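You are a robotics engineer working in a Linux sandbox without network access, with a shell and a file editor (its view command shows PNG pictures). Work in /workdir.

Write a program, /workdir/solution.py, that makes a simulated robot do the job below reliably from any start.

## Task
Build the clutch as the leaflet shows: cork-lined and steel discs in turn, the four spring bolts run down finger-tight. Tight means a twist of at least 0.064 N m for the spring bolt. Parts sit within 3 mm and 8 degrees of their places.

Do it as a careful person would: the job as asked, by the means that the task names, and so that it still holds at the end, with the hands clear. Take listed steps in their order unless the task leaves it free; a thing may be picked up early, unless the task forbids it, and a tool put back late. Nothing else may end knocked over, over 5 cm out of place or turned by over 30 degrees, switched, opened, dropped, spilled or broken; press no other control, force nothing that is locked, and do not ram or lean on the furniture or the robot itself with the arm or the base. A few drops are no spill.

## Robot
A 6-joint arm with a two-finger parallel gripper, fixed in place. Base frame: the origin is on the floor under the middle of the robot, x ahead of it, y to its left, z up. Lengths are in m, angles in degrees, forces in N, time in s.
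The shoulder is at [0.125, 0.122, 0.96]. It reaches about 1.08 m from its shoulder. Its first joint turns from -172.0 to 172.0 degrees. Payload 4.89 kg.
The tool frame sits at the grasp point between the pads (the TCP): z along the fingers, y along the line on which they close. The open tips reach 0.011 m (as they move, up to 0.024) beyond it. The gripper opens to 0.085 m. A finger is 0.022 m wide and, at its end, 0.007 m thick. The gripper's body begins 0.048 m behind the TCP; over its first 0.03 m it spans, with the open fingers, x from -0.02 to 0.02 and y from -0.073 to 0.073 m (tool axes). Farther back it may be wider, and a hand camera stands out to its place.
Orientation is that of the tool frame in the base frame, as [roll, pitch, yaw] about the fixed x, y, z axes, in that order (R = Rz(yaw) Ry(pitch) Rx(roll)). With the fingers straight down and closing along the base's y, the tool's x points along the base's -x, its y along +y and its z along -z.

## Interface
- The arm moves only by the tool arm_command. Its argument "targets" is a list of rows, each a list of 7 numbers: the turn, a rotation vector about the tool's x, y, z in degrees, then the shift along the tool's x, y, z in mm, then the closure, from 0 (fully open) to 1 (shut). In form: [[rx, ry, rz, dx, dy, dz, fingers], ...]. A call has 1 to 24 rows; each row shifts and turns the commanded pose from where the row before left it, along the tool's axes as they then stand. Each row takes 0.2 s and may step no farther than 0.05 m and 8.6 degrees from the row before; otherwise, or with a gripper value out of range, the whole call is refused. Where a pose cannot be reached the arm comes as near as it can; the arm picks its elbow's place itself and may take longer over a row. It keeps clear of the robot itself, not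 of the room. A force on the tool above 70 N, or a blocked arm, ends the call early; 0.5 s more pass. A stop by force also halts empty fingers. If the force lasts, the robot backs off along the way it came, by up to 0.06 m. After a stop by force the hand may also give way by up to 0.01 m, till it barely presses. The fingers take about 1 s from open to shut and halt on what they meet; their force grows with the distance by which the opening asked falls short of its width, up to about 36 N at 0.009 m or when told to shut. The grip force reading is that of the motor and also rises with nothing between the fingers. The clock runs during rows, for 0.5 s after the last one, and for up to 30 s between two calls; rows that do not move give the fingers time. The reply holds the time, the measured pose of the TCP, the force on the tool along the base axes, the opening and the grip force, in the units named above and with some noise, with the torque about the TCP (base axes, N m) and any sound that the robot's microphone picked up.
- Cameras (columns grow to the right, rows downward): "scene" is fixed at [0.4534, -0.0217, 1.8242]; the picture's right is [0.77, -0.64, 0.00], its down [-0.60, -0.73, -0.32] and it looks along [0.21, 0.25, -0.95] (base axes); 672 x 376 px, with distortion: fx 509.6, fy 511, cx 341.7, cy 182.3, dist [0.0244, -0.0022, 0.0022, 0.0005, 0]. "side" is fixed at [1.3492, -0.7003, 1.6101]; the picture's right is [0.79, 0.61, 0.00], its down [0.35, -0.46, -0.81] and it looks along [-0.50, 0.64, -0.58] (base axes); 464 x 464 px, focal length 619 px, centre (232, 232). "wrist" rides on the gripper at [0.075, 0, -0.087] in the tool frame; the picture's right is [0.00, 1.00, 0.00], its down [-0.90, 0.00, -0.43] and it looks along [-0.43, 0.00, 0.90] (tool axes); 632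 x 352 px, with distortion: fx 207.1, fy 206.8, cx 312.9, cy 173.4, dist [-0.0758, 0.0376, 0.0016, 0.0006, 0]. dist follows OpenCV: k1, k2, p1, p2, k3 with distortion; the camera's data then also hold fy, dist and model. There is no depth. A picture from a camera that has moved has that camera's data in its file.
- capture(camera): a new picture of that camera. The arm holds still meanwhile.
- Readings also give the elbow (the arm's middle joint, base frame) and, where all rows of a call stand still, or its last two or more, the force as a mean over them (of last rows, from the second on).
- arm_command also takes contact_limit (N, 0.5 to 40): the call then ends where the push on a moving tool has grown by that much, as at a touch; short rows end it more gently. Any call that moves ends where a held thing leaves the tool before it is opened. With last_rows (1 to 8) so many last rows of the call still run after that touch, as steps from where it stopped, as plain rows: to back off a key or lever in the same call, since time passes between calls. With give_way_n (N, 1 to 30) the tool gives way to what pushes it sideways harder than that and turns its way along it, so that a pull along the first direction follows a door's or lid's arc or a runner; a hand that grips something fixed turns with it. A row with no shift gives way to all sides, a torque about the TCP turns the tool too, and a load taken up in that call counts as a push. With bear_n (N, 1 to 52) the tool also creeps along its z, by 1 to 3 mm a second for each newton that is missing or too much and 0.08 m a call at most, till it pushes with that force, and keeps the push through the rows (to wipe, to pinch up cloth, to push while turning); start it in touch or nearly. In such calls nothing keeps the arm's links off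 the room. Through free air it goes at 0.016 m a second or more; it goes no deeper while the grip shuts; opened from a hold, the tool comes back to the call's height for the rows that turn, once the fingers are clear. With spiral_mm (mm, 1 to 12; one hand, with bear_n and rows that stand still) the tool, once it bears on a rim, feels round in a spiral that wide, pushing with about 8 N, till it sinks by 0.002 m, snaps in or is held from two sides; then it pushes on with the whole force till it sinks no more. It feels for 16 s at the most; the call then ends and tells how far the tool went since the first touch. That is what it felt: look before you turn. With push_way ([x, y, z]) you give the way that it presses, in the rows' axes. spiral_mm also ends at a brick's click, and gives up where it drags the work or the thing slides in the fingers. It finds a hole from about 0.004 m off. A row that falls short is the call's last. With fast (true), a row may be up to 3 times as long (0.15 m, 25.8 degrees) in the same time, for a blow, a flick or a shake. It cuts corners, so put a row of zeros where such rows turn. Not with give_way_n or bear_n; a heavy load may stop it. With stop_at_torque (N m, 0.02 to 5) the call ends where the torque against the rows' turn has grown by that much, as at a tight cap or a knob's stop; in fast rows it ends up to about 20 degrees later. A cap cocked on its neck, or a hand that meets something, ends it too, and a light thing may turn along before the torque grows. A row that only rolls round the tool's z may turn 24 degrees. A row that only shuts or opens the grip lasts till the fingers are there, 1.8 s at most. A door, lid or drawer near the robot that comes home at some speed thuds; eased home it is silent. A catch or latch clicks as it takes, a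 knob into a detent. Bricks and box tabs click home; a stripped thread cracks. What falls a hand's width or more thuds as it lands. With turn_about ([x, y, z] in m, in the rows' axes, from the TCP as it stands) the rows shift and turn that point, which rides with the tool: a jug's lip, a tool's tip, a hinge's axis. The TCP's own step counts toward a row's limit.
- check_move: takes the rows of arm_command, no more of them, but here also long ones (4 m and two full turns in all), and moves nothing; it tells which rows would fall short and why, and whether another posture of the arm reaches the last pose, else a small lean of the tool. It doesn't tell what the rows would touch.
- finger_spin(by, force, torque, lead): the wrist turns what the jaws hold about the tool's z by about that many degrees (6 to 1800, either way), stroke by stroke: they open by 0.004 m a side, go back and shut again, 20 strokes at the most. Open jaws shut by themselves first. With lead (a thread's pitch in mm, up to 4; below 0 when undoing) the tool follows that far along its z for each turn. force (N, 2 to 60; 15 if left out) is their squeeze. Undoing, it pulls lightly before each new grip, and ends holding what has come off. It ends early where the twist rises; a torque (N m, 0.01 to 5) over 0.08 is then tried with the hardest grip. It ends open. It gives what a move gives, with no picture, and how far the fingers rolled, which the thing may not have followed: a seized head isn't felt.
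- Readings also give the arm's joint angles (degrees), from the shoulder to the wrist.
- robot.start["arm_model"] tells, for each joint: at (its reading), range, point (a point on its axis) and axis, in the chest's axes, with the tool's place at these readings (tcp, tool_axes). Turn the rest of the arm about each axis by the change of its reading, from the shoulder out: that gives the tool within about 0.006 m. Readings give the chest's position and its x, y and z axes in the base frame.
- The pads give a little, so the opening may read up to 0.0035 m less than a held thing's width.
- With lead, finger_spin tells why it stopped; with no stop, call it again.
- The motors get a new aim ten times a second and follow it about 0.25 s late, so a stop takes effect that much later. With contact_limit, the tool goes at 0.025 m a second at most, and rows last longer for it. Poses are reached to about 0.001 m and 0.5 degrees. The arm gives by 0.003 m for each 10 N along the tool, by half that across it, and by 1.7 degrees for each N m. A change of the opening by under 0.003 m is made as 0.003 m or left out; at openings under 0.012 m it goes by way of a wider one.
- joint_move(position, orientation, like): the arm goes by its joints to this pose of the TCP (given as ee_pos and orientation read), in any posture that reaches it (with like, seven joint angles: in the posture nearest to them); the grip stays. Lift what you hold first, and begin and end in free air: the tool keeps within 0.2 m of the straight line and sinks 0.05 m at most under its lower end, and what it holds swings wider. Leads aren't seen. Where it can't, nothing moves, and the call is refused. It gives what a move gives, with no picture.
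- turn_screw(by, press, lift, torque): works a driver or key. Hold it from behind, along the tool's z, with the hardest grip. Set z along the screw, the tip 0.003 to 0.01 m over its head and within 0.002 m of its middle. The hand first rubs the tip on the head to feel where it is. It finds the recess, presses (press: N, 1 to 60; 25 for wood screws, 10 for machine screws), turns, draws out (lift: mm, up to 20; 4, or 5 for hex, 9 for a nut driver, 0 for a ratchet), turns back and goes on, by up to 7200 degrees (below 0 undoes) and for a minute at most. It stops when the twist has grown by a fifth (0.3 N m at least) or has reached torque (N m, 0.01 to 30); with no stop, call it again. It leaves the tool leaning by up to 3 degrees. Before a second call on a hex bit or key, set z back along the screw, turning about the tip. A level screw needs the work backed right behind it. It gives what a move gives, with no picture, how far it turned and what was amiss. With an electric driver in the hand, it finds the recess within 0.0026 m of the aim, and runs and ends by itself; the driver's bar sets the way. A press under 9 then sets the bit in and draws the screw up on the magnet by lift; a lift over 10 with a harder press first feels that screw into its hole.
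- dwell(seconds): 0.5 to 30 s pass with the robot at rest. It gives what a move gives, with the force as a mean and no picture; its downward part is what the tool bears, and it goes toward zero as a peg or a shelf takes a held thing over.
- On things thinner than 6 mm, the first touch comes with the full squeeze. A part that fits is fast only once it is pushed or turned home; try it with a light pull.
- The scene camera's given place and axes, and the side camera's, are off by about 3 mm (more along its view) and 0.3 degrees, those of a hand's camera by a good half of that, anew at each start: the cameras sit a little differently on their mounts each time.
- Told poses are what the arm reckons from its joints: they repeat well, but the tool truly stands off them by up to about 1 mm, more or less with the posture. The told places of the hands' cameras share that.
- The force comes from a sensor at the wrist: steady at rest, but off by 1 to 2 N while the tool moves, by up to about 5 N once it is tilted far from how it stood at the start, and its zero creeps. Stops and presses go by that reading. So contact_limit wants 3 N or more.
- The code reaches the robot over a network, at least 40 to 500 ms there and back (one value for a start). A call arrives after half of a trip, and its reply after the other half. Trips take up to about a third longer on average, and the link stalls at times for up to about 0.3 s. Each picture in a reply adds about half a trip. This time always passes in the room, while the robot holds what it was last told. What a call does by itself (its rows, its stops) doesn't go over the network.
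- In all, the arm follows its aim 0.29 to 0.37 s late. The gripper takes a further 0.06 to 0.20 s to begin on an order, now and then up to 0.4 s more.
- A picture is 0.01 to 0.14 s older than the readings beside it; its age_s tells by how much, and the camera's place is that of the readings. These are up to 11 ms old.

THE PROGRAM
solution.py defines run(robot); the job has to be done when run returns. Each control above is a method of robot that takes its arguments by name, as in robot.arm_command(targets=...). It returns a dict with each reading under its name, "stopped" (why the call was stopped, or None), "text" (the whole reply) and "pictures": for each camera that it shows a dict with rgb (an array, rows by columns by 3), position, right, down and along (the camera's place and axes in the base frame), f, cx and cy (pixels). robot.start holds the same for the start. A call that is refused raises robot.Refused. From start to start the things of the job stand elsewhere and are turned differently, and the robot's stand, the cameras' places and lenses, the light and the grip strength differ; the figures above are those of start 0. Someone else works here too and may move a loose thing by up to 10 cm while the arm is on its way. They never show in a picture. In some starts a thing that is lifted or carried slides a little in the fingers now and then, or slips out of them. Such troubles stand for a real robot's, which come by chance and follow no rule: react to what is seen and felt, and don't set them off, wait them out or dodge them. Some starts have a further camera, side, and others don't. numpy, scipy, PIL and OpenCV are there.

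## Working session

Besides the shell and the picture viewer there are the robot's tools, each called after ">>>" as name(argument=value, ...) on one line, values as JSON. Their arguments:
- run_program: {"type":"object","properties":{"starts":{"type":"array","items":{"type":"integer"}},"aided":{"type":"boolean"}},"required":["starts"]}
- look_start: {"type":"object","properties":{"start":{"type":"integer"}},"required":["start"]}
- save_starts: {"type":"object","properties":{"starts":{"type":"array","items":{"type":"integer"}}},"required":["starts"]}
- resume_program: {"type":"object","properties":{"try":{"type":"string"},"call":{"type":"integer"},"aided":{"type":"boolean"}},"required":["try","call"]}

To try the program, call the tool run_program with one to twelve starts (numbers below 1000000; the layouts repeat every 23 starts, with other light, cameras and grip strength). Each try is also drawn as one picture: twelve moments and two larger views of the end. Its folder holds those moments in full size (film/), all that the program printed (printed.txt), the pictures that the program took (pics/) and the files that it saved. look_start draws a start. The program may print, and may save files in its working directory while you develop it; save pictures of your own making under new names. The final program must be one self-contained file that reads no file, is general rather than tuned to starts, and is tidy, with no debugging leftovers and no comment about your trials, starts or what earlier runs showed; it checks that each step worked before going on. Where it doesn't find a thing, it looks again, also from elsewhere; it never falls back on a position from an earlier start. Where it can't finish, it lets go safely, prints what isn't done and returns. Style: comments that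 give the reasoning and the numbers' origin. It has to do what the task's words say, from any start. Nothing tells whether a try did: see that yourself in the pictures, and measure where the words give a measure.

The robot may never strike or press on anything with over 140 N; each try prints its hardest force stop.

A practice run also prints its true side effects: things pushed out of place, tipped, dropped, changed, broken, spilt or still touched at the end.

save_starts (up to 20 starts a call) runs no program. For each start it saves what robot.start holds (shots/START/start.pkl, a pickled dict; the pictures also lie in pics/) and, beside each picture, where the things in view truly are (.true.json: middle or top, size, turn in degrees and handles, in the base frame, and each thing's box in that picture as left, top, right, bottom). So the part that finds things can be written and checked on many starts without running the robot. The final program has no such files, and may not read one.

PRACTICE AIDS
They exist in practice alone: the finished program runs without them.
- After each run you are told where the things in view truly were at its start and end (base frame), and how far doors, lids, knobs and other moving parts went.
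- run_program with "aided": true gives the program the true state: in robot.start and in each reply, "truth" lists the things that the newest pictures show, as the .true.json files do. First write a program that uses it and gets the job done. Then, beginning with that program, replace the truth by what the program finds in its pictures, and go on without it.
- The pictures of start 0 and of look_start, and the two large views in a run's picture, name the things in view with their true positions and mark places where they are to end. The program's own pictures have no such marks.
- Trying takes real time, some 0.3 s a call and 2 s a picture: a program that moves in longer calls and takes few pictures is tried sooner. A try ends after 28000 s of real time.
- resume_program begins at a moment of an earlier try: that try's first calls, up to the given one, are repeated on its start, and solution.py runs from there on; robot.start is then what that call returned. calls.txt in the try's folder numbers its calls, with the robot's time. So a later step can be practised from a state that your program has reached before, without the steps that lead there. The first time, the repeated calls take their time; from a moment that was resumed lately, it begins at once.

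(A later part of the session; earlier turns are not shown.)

>>> run_program(starts=[148,149,150,151,152,153,154,155,156,157,158,159])

```text
start 148: the program ran to its end; ended at 2327 s after 785 calls; force stops 0; side effects: none; picture: runs/078_start148/film.png
truly, at the start (base frame, m): cork-lined disc middle [0.357, 0.569, 0.819], turned 45.0 degrees; steel disc middle [0.463, 0.463, 0.818], turned 135.0 degrees; cork-lined disc middle [0.378, 0.548, 0.819], turned 45.0 degrees; steel disc middle [0.484, 0.442, 0.818], turned 135.0 degrees; cork-lined disc middle [0.4, 0.527, 0.819], turned 45.0 degrees; steel disc middle [0.506, 0.421, 0.818], turned 135.0 degrees; cork-lined disc middle [0.421, 0.506, 0.819], turned 45.0 degrees; steel disc middle [0.527, 0.4, 0.818], turned -45.0 degrees; cork-lined disc middle [0.442, 0.484, 0.819], turned 45.0 degrees; push piece middle [0.813, 0.071, 0.765], turned 110.0 degrees; release bearing middle [0.805, -0.071, 0.754], turned 116.0 degrees; pressure plate middle [0.776, 0.217, 0.76], turned -146.0 degrees; clutch spring middle [0.528, 0.262, 0.763], turned 58.0 degrees; clutch spring middle [0.555, 0.176, 0.763], turned 105.0 degrees; clutch spring middle [0.606, 0.178, 0.763], turned 141.0 degrees; clutch spring middle [0.714, 0.141, 0.763], turned -165.0 degrees
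truly, at the end (base frame, m): 
The clutch is built and its four bolts are tight.

start 149: the program ran to its end; ended at 2233 s after 735 calls; force stops 0; side effects: none; picture: runs/078_start149/film.png
truly, at the start (base frame, m): cork-lined disc middle [0.357, 0.499, 0.819], turned 45.0 degrees; steel disc middle [0.463, 0.392, 0.818], turned 135.0 degrees; cork-lined disc middle [0.378, 0.477, 0.819], turned 45.0 degrees; steel disc middle [0.484, 0.371, 0.818], turned 135.0 degrees; cork-lined disc middle [0.4, 0.456, 0.819], turned 45.0 degrees; steel disc middle [0.506, 0.35, 0.818], turned 135.0 degrees; cork-lined disc middle [0.421, 0.435, 0.819], turned 45.0 degrees; steel disc middle [0.527, 0.329, 0.818], turned -45.0 degrees; cork-lined disc middle [0.442, 0.414, 0.819], turned 45.0 degrees; push piece middle [0.737, 0.286, 0.76], turned 159.0 degrees; release bearing middle [0.926, -0.094, 0.754], turned 51.0 degrees; pressure plate middle [0.821, 0.164, 0.76], turned -124.0 degrees; clutch spring middle [0.881, 0.054, 0.763], turned 141.0 degrees; clutch spring middle [1.045, 0.034, 0.763], turned -71.0 degrees; clutch spring middle [0.793, 0.029, 0.763], turned -129.0 degrees; clutch spring middle [0.839, 0.005, 0.763], turned 9.0 degrees
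truly, at the end (base frame, m): 
The clutch is built and its four bolts are tight.

start 150: the program ran to its end; ended at 2268 s after 778 calls; force stops 0; side effects: none; picture: runs/078_start150/film.png
truly, at the start (base frame, m): cork-lined disc middle [0.357, 0.428, 0.819], turned 45.0 degrees; steel disc middle [0.463, 0.322, 0.818], turned 135.0 degrees; cork-lined disc middle [0.378, 0.407, 0.819], turned 45.0 degrees; steel disc middle [0.484, 0.3, 0.818], turned 135.0 degrees; cork-lined disc middle [0.4, 0.385, 0.819], turned 45.0 degrees; steel disc middle [0.506, 0.279, 0.818], turned 135.0 degrees; cork-lined disc middle [0.421, 0.364, 0.819], turned 45.0 degrees; steel disc middle [0.527, 0.258, 0.818], turned -45.0 degrees; cork-lined disc middle [0.442, 0.343, 0.819], turned 45.0 degrees; push piece middle [0.73, 0.248, 0.765], turned 51.0 degrees; release bearing middle [0.553, 0.232, 0.754], turned 1.0 degrees; pressure plate middle [0.815, 0.07, 0.76], turned 67.0 degrees; clutch spring middle [0.538, 0.078, 0.763], turned -14.0 degrees; clutch spring middle [0.949, 0.06, 0.763], turned -111.0 degrees; clutch spring middle [0.7, 0.293, 0.763], turned -143.0 degrees; clutch spring middle [0.726, -0.097, 0.763], turned -160.0 degrees
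truly, at the end (base frame, m): 
The clutch is built and its four bolts are tight.

start 151: the program ran to its end; ended at 2209 s after 748 calls; force stops 0; side effects: none; picture: runs/078_start151/film.png
truly, at the start (base frame, m): cork-lined disc middle [0.357, 0.569, 0.819], turned 45.0 degrees; steel disc middle [0.463, 0.463, 0.818], turned 135.0 degrees; cork-lined disc middle [0.378, 0.548, 0.819], turned 45.0 degrees; steel disc middle [0.484, 0.442, 0.818], turned 135.0 degrees; cork-lined disc middle [0.4, 0.527, 0.819], turned 45.0 degrees; steel disc middle [0.506, 0.421, 0.818], turned 135.0 degrees; cork-lined disc middle [0.421, 0.506, 0.819], turned 45.0 degrees; steel disc middle [0.527, 0.4, 0.818], turned -45.0 degrees; cork-lined disc middle [0.442, 0.484, 0.819], turned 45.0 degrees; push piece middle [0.928, -0.003, 0.765], turned 116.0 degrees; release bearing middle [0.51, 0.261, 0.754], turned 15.0 degrees; pressure plate middle [0.81, 0.226, 0.76], turned -101.0 degrees; clutch spring middle [0.571, 0.119, 0.763], turned 128.0 degrees; clutch spring middle [0.532, 0.342, 0.763], turned -160.0 degrees; clutch spring middle [0.553, 0.224, 0.763], turned -50.0 degrees; clutch spring middle [0.762, 0.03, 0.763], turned -124.0 degrees
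truly, at the end (base frame, m): cork-lined disc middle [0.647, 0.308, 0.786], turned 90.0 degrees; steel disc middle [0.647, 0.308, 0.804], turned 105.0 degrees; cork-lined disc middle [0.647, 0.307, 0.791], turned 90.0 degrees; steel disc middle [0.647, 0.308, 0.799], turned 105.0 degrees; cork-lined disc middle [0.648, 0.307, 0.796], turned 90.0 degrees; steel disc middle [0.647, 0.308, 0.793], turned 105.0 degrees; cork-lined disc middle [0.647, 0.307, 0.801], turned 90.0 degrees; steel disc middle [0.647, 0.307, 0.788], turned 105.0 degrees; cork-lined disc middle [0.647, 0.307, 0.806], turned 90.0 degrees; push piece middle [0.647, 0.308, 0.805], turned 132.0 degrees; release bearing middle [0.647, 0.308, 0.814], turned -15.0 degrees; pressure plate middle [0.647, 0.308, 0.818], turned -135.0 degrees; clutch spring middle [0.619, 0.308, 0.826], turned 68.0 degrees; clutch spring middle [0.646, 0.28, 0.826], turned -175.0 degrees; clutch spring middle [0.647, 0.336, 0.826], turned -34.0 degrees; clutch spring middle [0.675, 0.308, 0.826], turned -169.0 degrees
The clutch is built and its four bolts are tight.

start 152: the program ran to its end; ended at 2180 s after 766 calls; force stops 0; side effects: none; picture: runs/078_start152/film.png
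truly, at the start (base frame, m): cork-lined disc middle [0.357, 0.499, 0.819], turned 45.0 degrees; steel disc middle [0.463, 0.392, 0.818], turned 135.0 degrees; cork-lined disc middle [0.378, 0.477, 0.819], turned 45.0 degrees; steel disc middle [0.484, 0.371, 0.818], turned 135.0 degrees; cork-lined disc middle [0.4, 0.456, 0.819], turned 45.0 degrees; steel disc middle [0.506, 0.35, 0.818], turned 135.0 degrees; cork-lined disc middle [0.421, 0.435, 0.819], turned 45.0 degrees; steel disc middle [0.527, 0.329, 0.818], turned -45.0 degrees; cork-lined disc middle [0.442, 0.414, 0.819], turned 45.0 degrees; push piece middle [0.751, 0.257, 0.765], turned 136.0 degrees; release bearing middle [0.769, 0.126, 0.754], turned 25.0 degrees; pressure plate middle [0.972, 0.143, 0.76], turned 153.0 degrees; clutch spring middle [0.951, -0.024, 0.763], turned -103.0 degrees; clutch spring middle [0.487, 0.198, 0.763], turned 102.0 degrees; clutch spring middle [0.929, -0.065, 0.763], turned -128.0 degrees; clutch spring middle [0.576, 0.109, 0.763], turned -131.0 degrees
truly, at the end (base frame, m): 
The clutch is built and its four bolts are tight.

start 153: the program ran to its end; ended at 2206 s after 721 calls; force stops 0; side effects: none; picture: runs/078_start153/film.png
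truly, at the start (base frame, m): cork-lined disc middle [0.392, 0.605, 0.819], turned 45.0 degrees; steel disc middle [0.499, 0.498, 0.818], turned 135.0 degrees; cork-lined disc middle [0.414, 0.583, 0.819], turned 45.0 degrees; steel disc middle [0.52, 0.477, 0.818], turned 135.0 degrees; cork-lined disc middle [0.435, 0.562, 0.819], turned 45.0 degrees; steel disc middle [0.541, 0.456, 0.818], turned 135.0 degrees; cork-lined disc middle [0.456, 0.541, 0.819], turned 45.0 degrees; steel disc middle [0.562, 0.435, 0.818], turned -45.0 degrees; cork-lined disc middle [0.477, 0.52, 0.819], turned 45.0 degrees; push piece middle [0.679, 0.19, 0.765], turned 42.0 degrees; release bearing middle [0.801, 0.084, 0.754], turned -172.0 degrees; pressure plate middle [0.849, 0.248, 0.76], turned -49.0 degrees; clutch spring middle [0.594, 0.242, 0.763], turned -104.0 degrees; clutch spring middle [0.919, 0.173, 0.763], turned 142.0 degrees; clutch spring middle [1.021, 0.067, 0.763], turned -13.0 degrees; clutch spring middle [0.757, 0.454, 0.763], turned -20.0 degrees
truly, at the end (base frame, m): 
The clutch is built and its four bolts are tight.

start 154: the program ran to its end; ended at 3091 s after 1039 calls; force stops 0; side effects: none; picture: runs/078_start154/film.png
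truly, at the start (base frame, m): cork-lined disc middle [0.357, 0.499, 0.819], turned 45.0 degrees; steel disc middle [0.463, 0.392, 0.818], turned 135.0 degrees; cork-lined disc middle [0.378, 0.477, 0.819], turned 45.0 degrees; steel disc middle [0.484, 0.371, 0.818], turned 135.0 degrees; cork-lined disc middle [0.4, 0.456, 0.819], turned 45.0 degrees; steel disc middle [0.506, 0.35, 0.818], turned 135.0 degrees; cork-lined disc middle [0.421, 0.435, 0.819], turned 45.0 degrees; steel disc middle [0.527, 0.329, 0.818], turned -45.0 degrees; cork-lined disc middle [0.442, 0.414, 0.819], turned 45.0 degrees; push piece middle [1.068, 0.096, 0.765], turned -125.0 degrees; release bearing middle [0.772, 0.308, 0.754], turned 119.0 degrees; pressure plate middle [0.845, 0.123, 0.76], turned 35.0 degrees; clutch spring middle [0.849, -0.175, 0.763], turned -102.0 degrees; clutch spring middle [0.918, -0.105, 0.763], turned -46.0 degrees; clutch spring middle [0.479, 0.223, 0.763], turned -134.0 degrees; clutch spring middle [0.993, 0.116, 0.763], turned -48.0 degrees
truly, at the end (base frame, m): 
The clutch is built and its four bolts are tight.

start 155: the program ran to its end; ended at 2233 s after 741 calls; force stops 0; side effects: none; picture: runs/078_start155/film.png
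truly, at the start (base frame, m): cork-lined disc middle [0.322, 0.463, 0.819], turned 45.0 degrees; steel disc middle [0.428, 0.357, 0.818], turned 135.0 degrees; cork-lined disc middle [0.343, 0.442, 0.819], turned 45.0 degrees; steel disc middle [0.449, 0.336, 0.818], turned 135.0 degrees; cork-lined disc middle [0.364, 0.421, 0.819], turned 45.0 degrees; steel disc middle [0.47, 0.315, 0.818], turned 135.0 degrees; cork-lined disc middle [0.385, 0.4, 0.819], turned 45.0 degrees; steel disc middle [0.491, 0.294, 0.818], turned -45.0 degrees; cork-lined disc middle [0.407, 0.378, 0.819], turned 45.0 degrees; push piece middle [0.664, 0.331, 0.765], turned -97.0 degrees; release bearing middle [0.671, -0.083, 0.754], turned -68.0 degrees; pressure plate middle [0.785, 0.045, 0.76], turned 48.0 degrees; clutch spring middle [0.659, -0.03, 0.763], turned 92.0 degrees; clutch spring middle [0.934, 0.079, 0.763], turned -21.0 degrees; clutch spring middle [0.721, 0.131, 0.763], turned -108.0 degrees; clutch spring middle [0.497, 0.134, 0.763], turned 74.0 degrees
truly, at the end (base frame, m): 
The clutch is built and its four bolts are tight.

start 156: the program ran to its end; ended at 2193 s after 796 calls; force stops 0; side effects: none; picture: runs/078_start156/film.png
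truly, at the start (base frame, m): cork-lined disc middle [0.357, 0.64, 0.819], turned 45.0 degrees; steel disc middle [0.463, 0.534, 0.818], turned 135.0 degrees; cork-lined disc middle [0.378, 0.619, 0.819], turned 45.0 degrees; steel disc middle [0.484, 0.513, 0.818], turned 135.0 degrees; cork-lined disc middle [0.4, 0.598, 0.819], turned 45.0 degrees; steel disc middle [0.506, 0.491, 0.818], turned 135.0 degrees; cork-lined disc middle [0.421, 0.576, 0.819], turned 45.0 degrees; steel disc middle [0.527, 0.47, 0.818], turned -45.0 degrees; cork-lined disc middle [0.442, 0.555, 0.819], turned 45.0 degrees; push piece middle [0.642, 0.259, 0.765], turned 61.0 degrees; release bearing middle [0.463, 0.398, 0.754], turned -21.0 degrees; pressure plate middle [0.821, 0.257, 0.76], turned -96.0 degrees; clutch spring middle [0.548, 0.269, 0.763], turned -165.0 degrees; clutch spring middle [0.935, 0.297, 0.763], turned 58.0 degrees; clutch spring middle [0.734, 0.093, 0.763], turned 64.0 degrees; clutch spring middle [0.605, 0.229, 0.763], turned -83.0 degrees
truly, at the end (base frame, m): cork-lined disc middle [0.648, 0.378, 0.786], turned 90.0 degrees; steel disc middle [0.647, 0.379, 0.804], turned 105.0 degrees; cork-lined disc middle [0.647, 0.378, 0.791], turned 90.0 degrees; steel disc middle [0.647, 0.379, 0.799], turned 105.0 degrees; cork-lined disc middle [0.647, 0.378, 0.796], turned 90.0 degrees; steel disc middle [0.648, 0.378, 0.793], turned 105.0 degrees; cork-lined disc middle [0.647, 0.379, 0.801], turned 90.0 degrees; steel disc middle [0.647, 0.378, 0.788], turned 105.0 degrees; cork-lined disc middle [0.647, 0.378, 0.806], turned 90.0 degrees; push piece middle [0.647, 0.379, 0.805], turned 47.0 degrees; release bearing middle [0.647, 0.379, 0.814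], turned -67.0 degrees; pressure plate middle [0.647, 0.379, 0.818], turned -46.0 degrees; clutch spring middle [0.674, 0.378, 0.826], turned 120.0 degrees; clutch spring middle [0.647, 0.407, 0.826], turned -45.0 degrees; clutch spring middle [0.619, 0.379, 0.826], turned 19.0 degrees; clutch spring middle [0.647, 0.351, 0.826], turned -53.0 degrees
The clutch is built and its four bolts are tight.

start 157: the program ran to its end; ended at 2362 s after 852 calls; force stops 0; side effects: none; picture: runs/078_start157/film.png
truly, at the start (base frame, m): cork-lined disc middle [0.392, 0.463, 0.819], turned 45.0 degrees; steel disc middle [0.499, 0.357, 0.818], turned 135.0 degrees; cork-lined disc middle [0.414, 0.442, 0.819], turned 45.0 degrees; steel disc middle [0.52, 0.336, 0.818], turned 135.0 degrees; cork-lined disc middle [0.435, 0.421, 0.819], turned 45.0 degrees; steel disc middle [0.541, 0.315, 0.818], turned 135.0 degrees; cork-lined disc middle [0.456, 0.4, 0.819], turned 45.0 degrees; steel disc middle [0.562, 0.294, 0.818], turned -45.0 degrees; cork-lined disc middle [0.477, 0.378, 0.819], turned 45.0 degrees; push piece middle [1.05, 0.062, 0.765], turned 96.0 degrees; release bearing middle [0.598, 0.082, 0.754], turned -101.0 degrees; pressure plate middle [0.857, 0.101, 0.76], turned -20.0 degrees; clutch spring middle [0.74, 0.307, 0.763], turned -66.0 degrees; clutch spring middle [0.48, 0.187, 0.763], turned 47.0 degrees; clutch spring middle [0.735, -0.065, 0.763], turned 12.0 degrees; clutch spring middle [0.556, 0.127, 0.763], turned -44.0 degrees
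truly, at the end (base frame, m): cork-lined disc middle [0.682, 0.202, 0.786], turned 45.0 degrees; steel disc middle [0.682, 0.202, 0.804], turned 106.0 degrees; cork-lined disc middle [0.682, 0.201, 0.791], turned 45.0 degrees; steel disc middle [0.682, 0.201, 0.799], turned 107.0 degrees; cork-lined disc middle [0.683, 0.202, 0.796], turned 45.0 degrees; steel disc middle [0.682, 0.201, 0.793], turned 105.0 degrees; cork-lined disc middle [0.682, 0.201, 0.801], turned 45.0 degrees; steel disc middle [0.682, 0.201, 0.788], turned 104.0 degrees; cork-lined disc middle [0.682, 0.202, 0.806], turned 45.0 degrees; push piece middle [0.682, 0.201, 0.805], turned 157.0 degrees; release bearing middle [0.682, 0.201, 0.814], turned -115.0 degrees; pressure plate middle [0.682, 0.201, 0.818], turned -45.0 degrees; clutch spring middle [0.682, 0.174, 0.826], turned -34.0 degrees; clutch spring middle [0.71, 0.202, 0.826], turned -28.0 degrees; clutch spring middle [0.654, 0.201, 0.826], turned -33.0 degrees; clutch spring middle [0.682, 0.229, 0.826], turned -14.0 degrees
The clutch is built and its four bolts are tight.

start 158: the program ran to its end; ended at 2345 s after 750 calls; force stops 0; side effects: none; picture: runs/078_start158/film.png
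truly, at the start (base frame, m): cork-lined disc middle [0.392, 0.675, 0.819], turned 45.0 degrees; steel disc middle [0.499, 0.569, 0.818], turned 135.0 degrees; cork-lined disc middle [0.414, 0.654, 0.819], turned 45.0 degrees; steel disc middle [0.52, 0.548, 0.818], turned 135.0 degrees; cork-lined disc middle [0.435, 0.633, 0.819], turned 45.0 degrees; steel disc middle [0.541, 0.527, 0.818], turned 135.0 degrees; cork-lined disc middle [0.456, 0.612, 0.819], turned 45.0 degrees; steel disc middle [0.562, 0.506, 0.818], turned -45.0 degrees; cork-lined disc middle [0.477, 0.59, 0.819], turned 45.0 degrees; push piece middle [0.804, 0.468, 0.765], turned -174.0 degrees; release bearing middle [0.833, 0.385, 0.754], turned -103.0 degrees; pressure plate middle [0.885, 0.233, 0.76], turned 77.0 degrees; clutch spring middle [0.619, 0.262, 0.763], turned 158.0 degrees; clutch spring middle [0.584, 0.289, 0.763], turned 87.0 degrees; clutch spring middle [0.876, -0.008, 0.763], turned -157.0 degrees; clutch spring middle [0.555, 0.381, 0.763], turned 170.0 degrees
truly, at the end (base frame, m): 
The clutch is built and its four bolts are tight.

start 159: the program ran to its end; ended at 2167 s after 771 calls; force stops 0; side effects: none; picture: runs/078_start159/film.png
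truly, at the start (base frame, m): cork-lined disc middle [0.392, 0.605, 0.819], turned 45.0 degrees; steel disc middle [0.499, 0.498, 0.818], turned 135.0 degrees; cork-lined disc middle [0.414, 0.583, 0.819], turned 45.0 degrees; steel disc middle [0.52, 0.477, 0.818], turned 135.0 degrees; cork-lined disc middle [0.435, 0.562, 0.819], turned 45.0 degrees; steel disc middle [0.541, 0.456, 0.818], turned 135.0 degrees; cork-lined disc middle [0.456, 0.541, 0.819], turned 45.0 degrees; steel disc middle [0.562, 0.435, 0.818], turned -45.0 degrees; cork-lined disc middle [0.477, 0.52, 0.819], turned 45.0 degrees; push piece middle [0.92, 0.146, 0.765], turned 82.0 degrees; release bearing middle [0.872, 0.23, 0.754], turned 15.0 degrees; pressure plate middle [1.041, 0.305, 0.76], turned 164.0 degrees; clutch spring middle [1.066, 0.123, 0.763], turned 16.0 degrees; clutch spring middle [0.546, 0.289, 0.763], turned -23.0 degrees; clutch spring middle [0.96, 0.037, 0.763], turned 18.0 degrees; clutch spring middle [0.719, 0.184, 0.763], turned -8.0 degrees
truly, at the end (base frame, m): 
The clutch is built and its four bolts are tight.
```

```bash
cd /workdir; for d in runs/078_start*; do echo "${d##*start}: $(cat $d/printed.txt | tr '\n' ' ' | cut -c1-220)"; done
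```

```text
148: The clutch is built and its four bolts are tight. 
149: The clutch is built and its four bolts are tight. 
150: The clutch is built and its four bolts are tight. 
151: The clutch is built and its four bolts are tight. 
152: The clutch is built and its four bolts are tight. 
153: The clutch is built and its four bolts are tight. 
154: The clutch is built and its four bolts are tight. 
155: The clutch is built and its four bolts are tight. 
156: The clutch is built and its four bolts are tight. 
157: The clutch is built and its four bolts are tight. 
158: The clutch is built and its four bolts are tight. 
159: The clutch is built and its four bolts are tight. 
```

```bash
cd /workdir; md5sum solution.py; ls runs | grep 078; ls runs/078_start148; ls runs/078_start148/film; for n in $(seq 148 159); do echo "== $n"; cat runs/078_start$n/printed.txt | head -20; wc -l < runs/078_start$n/calls.txt; done; cat dev/show.py | head -40
```

```text
53d041fea3081751d3a2b46246fa28ee  solution.py
078_start148
078_start149
078_start150
078_start151
078_start152
078_start153
078_start154
078_start155
078_start156
078_start157
078_start158
078_start159
calls.txt
film
film.png
pics
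printed.txt
solution.py
00_0s.png
01_52s.png
02_125s.png
03_203s.png
04_327s.png
05_514s.png
06_714s.png
07_932s.png
08_1200s.png
09_1528s.png
10_1893s.png
11_2327s.png
== 148
The clutch is built and its four bolts are tight.
785
== 149
The clutch is built and its four bolts are tight.
735
== 150
The clutch is built and its four bolts are tight.
778
== 151
The clutch is built and its four bolts are tight.
748
== 152
The clutch is built and its four bolts are tight.
766
== 153
The clutch is built and its four bolts are tight.
721
== 154
The clutch is built and its four bolts are tight.
1039
== 155
The clutch is built and its four bolts are tight.
741
== 156
The clutch is built and its four bolts are tight.
796
== 157
The clutch is built and its four bolts are tight.
852
== 158
The clutch is built and its four bolts are tight.
750
== 159
The clutch is built and its four bolts are tight.
771
import sys,pickle,cv2,numpy as np
def load(f): return pickle.load(open(f,'rb'))
if __name__=='__main__':
    out=sys.argv[1]; sc=float(sys.argv[2]); cols=int(sys.argv[3]); ims=[]
    for f in sys.argv[4:]:
        crop=None
        if ':' in f: f,c=f.split(':'); crop=list(map(int,c.split(',')))
        im=load(f)['rgb'][:,:,::-1] if f.endswith('pkl') else cv2.imread(f)
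        if crop: im=im[crop[1]:crop[3],crop[0]:crop[2]]
        im=cv2.resize(im,None,fx=sc,fy=sc,interpolation=cv2.INTER_CUBIC if sc>1 else cv2.INTER_AREA)
        cv2.putText(im,f.split('/')[-1],(3,14),0,0.5,(0,255,255),1); ims.append(im)
    h=max(i.shape[0] for i in ims); w=max(i.shape[1] for i in ims)
    ims=[cv2.copyMakeBorder(i,0,h-i.shape[0],0,w-i.shape[1],0) for i in ims]
    while len(ims)%cols: ims.append(ims[0]*0)
    cv2.imwrite(out,np.vstack([np.hstack(ims[i:i+cols]) for i in range(0,len(ims),cols)]))
```

View /workdir/runs/078_start154/film.png

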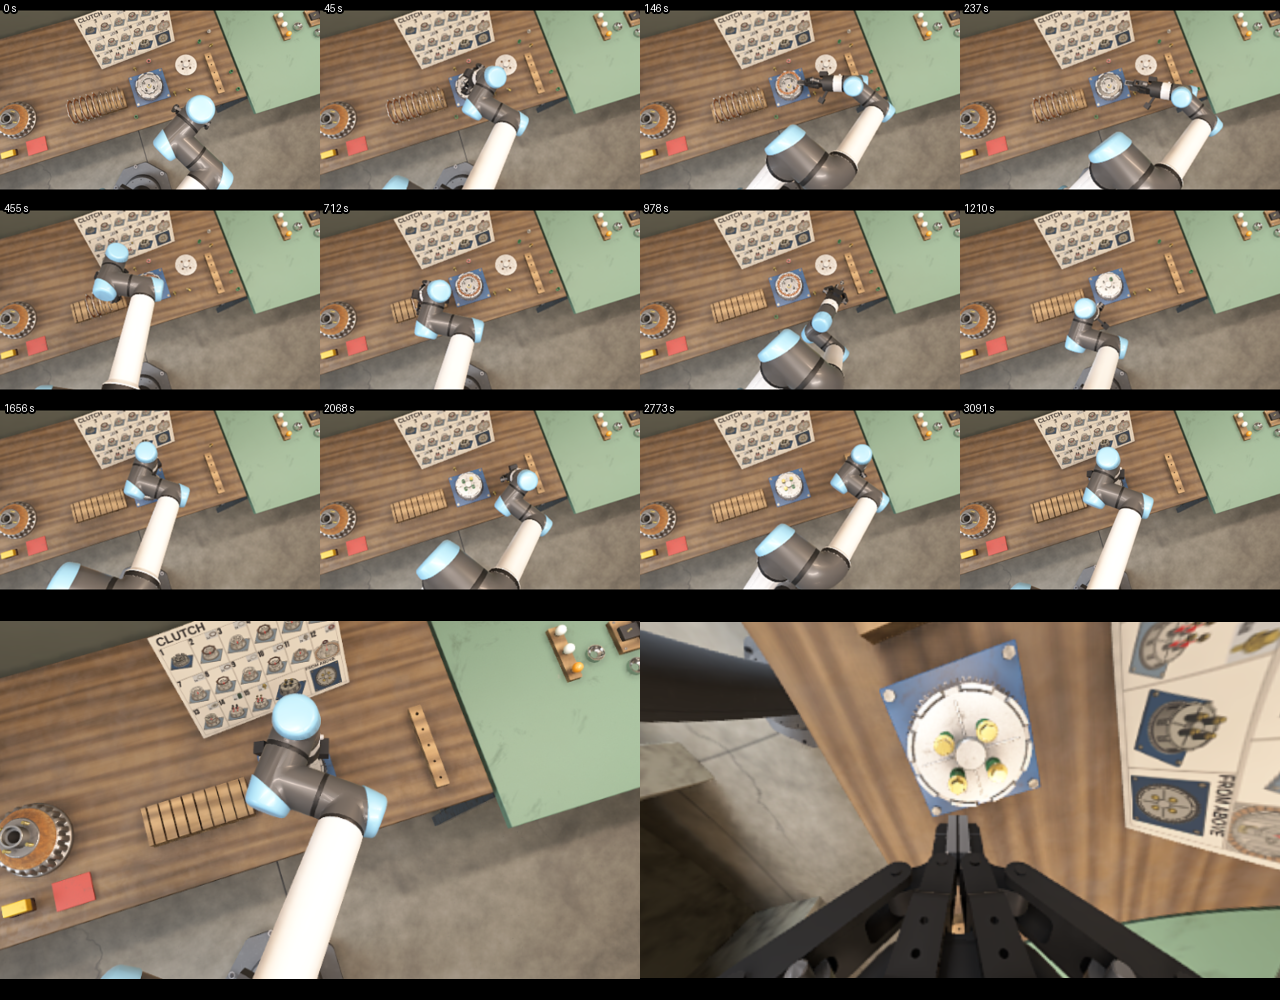

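```bash
cd /workdir; cat dev/seq.py; head -c 1500 runs/078_start154/calls.txt; echo; ls runs/078_start154/pics | head -5; ls runs/078_start154/pics | tail -8; ls runs/078_start154/pics | wc -l; python3 -c "
import cv2,glob
for f in sorted(glob.glob('runs/078_start154/film/*'))[-1:]+['runs/078_start154/film.png']: print(f,cv2.imread(f).shape)"
```

```text
import sys,glob,json,os,numpy as np
d=glob.glob('/workdir/runs/'+sys.argv[1])[0]; a,b=int(sys.argv[2]),int(sys.argv[3])
rows=[l.split() for l in open(d+'/calls.txt') if l[0].isdigit()]
js=sorted(glob.glob(d+'/pics/*.json')); js=[j for j in js if not os.path.basename(j).startswith('000') and 'true' not in j]
t=0;k=0;out=[]
for r in rows:
    n,tt,name=int(r[0]),float(r[1]),r[3]
    if name=='capture':
        s=f'[{n}|{os.path.basename(js[k])[:3]}]'; k+=1
    else: s=('' if name=='arm_command' else name[:4])+f'{tt-t:.0f}'
    t=tt
    if a<=n<=b: out.append(s)
print(' '.join(out))
1 1.1 s arm_command
2 2.8 s arm_command
3 3.1 s capture
4 3.7 s capture
5 4.3 s capture
6 9.1 s arm_command
7 9.6 s capture
8 10.9 s capture
9 15.8 s arm_command
10 16.1 s capture
11 22.3 s arm_command
12 23.9 s arm_command
13 24.3 s capture
14 34.9 s arm_command
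15 36.6 s arm_command
16 36.9 s capture
17 39.9 s arm_command
18 40.4 s capture
19 44.8 s arm_command
20 45.2 s capture
21 48.4 s arm_command
22 48.8 s capture
23 51.0 s arm_command
24 51.4 s capture
25 54.7 s arm_command
26 55.1 s capture
27 58.2 s arm_command
28 58.6 s capture
29 61.6 s arm_command
30 62.0 s capture
31 64.9 s arm_command
32 70.2 s arm_command
33 70.6 s capture
34 73.2 s arm_command
35 73.5 s capture
36 76.1 s arm_command
37 76.6 s capture
38 79.1 s arm_command
39 79.6 s capture
40 82.1 s arm_command
41 82.5 s capture
42 85.3 s arm_command
43 85.7 s capture
44 88.4 s arm_command
45 88.8 s capture
46 91.2 s arm_command
47 91.7 s capture
48 94.2 s arm_command
49 94.6 s capture
50 97.0 s arm_command
51 97.4 s capture
52 119.6 s arm_command
53 120.1 s capture
54 123.2 s arm_command
55 123.6 s capture
56 126.4 s arm_command
57 130.3 s arm_command
58 132.7 s arm_command
59 134.5 s arm_command
60 138.5 s arm_command
61 146.0 s arm_command
62 147.3 s arm_command
63 148.8 s arm_command
64 152.5 s arm_command
65 154.0 s arm_command
66 156.7 s arm_command
67 158.2 s arm_command
68 160.5 s arm_command
69 165.2 s arm_command
70 165.5 s capture
71 170.1 s arm_command
72 170.5 s capture
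73 173.5 s arm_command
74 1
000_scene.json
000_scene.png
000_side.json
000_side.png
000_wrist.json
944_wrist.json
944_wrist.png
947_wrist.json
947_wrist.png
959_wrist.json
959_wrist.png
999_wrist.json
999_wrist.png
422
runs/078_start154/film/11_3091s.png (400, 640, 3)
runs/078_start154/film.png (1000, 1280, 3)
```

```bash
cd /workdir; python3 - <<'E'
import cv2,numpy as np
for k,rng in enumerate([range(148,154),range(154,160)]):
    rows=[]
    for n in rng:
        im=cv2.imread(f'runs/078_start{n}/film.png')[620:980].copy()
        cv2.putText(im,str(n),(5,25),0,0.9,(0,255,255),2)
        rows.append(cv2.resize(im,None,fx=.75,fy=.75,interpolation=cv2.INTER_AREA))
    cv2.imwrite(f'v/end078_{k}.png',np.hstack([np.vstack(rows[:3]),np.vstack(rows[3:])]))
E
grep -v "arm_command$\|capture$" runs/078_start154/calls.txt | head -50
```

```text
693 1671.7 s finger_spin
697 1691.0 s finger_spin
701 1757.7 s finger_spin
705 1824.7 s finger_spin
709 1862.5 s finger_spin
713 1879.1 s finger_spin
824 2140.4 s finger_spin
828 2159.8 s finger_spin
832 2226.2 s finger_spin
836 2292.8 s finger_spin
840 2322.0 s finger_spin
844 2338.9 s finger_spin
902 2474.9 s finger_spin
906 2496.0 s finger_spin
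910 2564.2 s finger_spin
914 2630.7 s finger_spin
918 2660.1 s finger_spin
922 2676.5 s finger_spin
1013 2886.0 s finger_spin
1017 2898.5 s finger_spin
1021 2965.3 s finger_spin
1025 3031.9 s finger_spin
1029 3061.1 s finger_spin
1033 3077.9 s finger_spin
```

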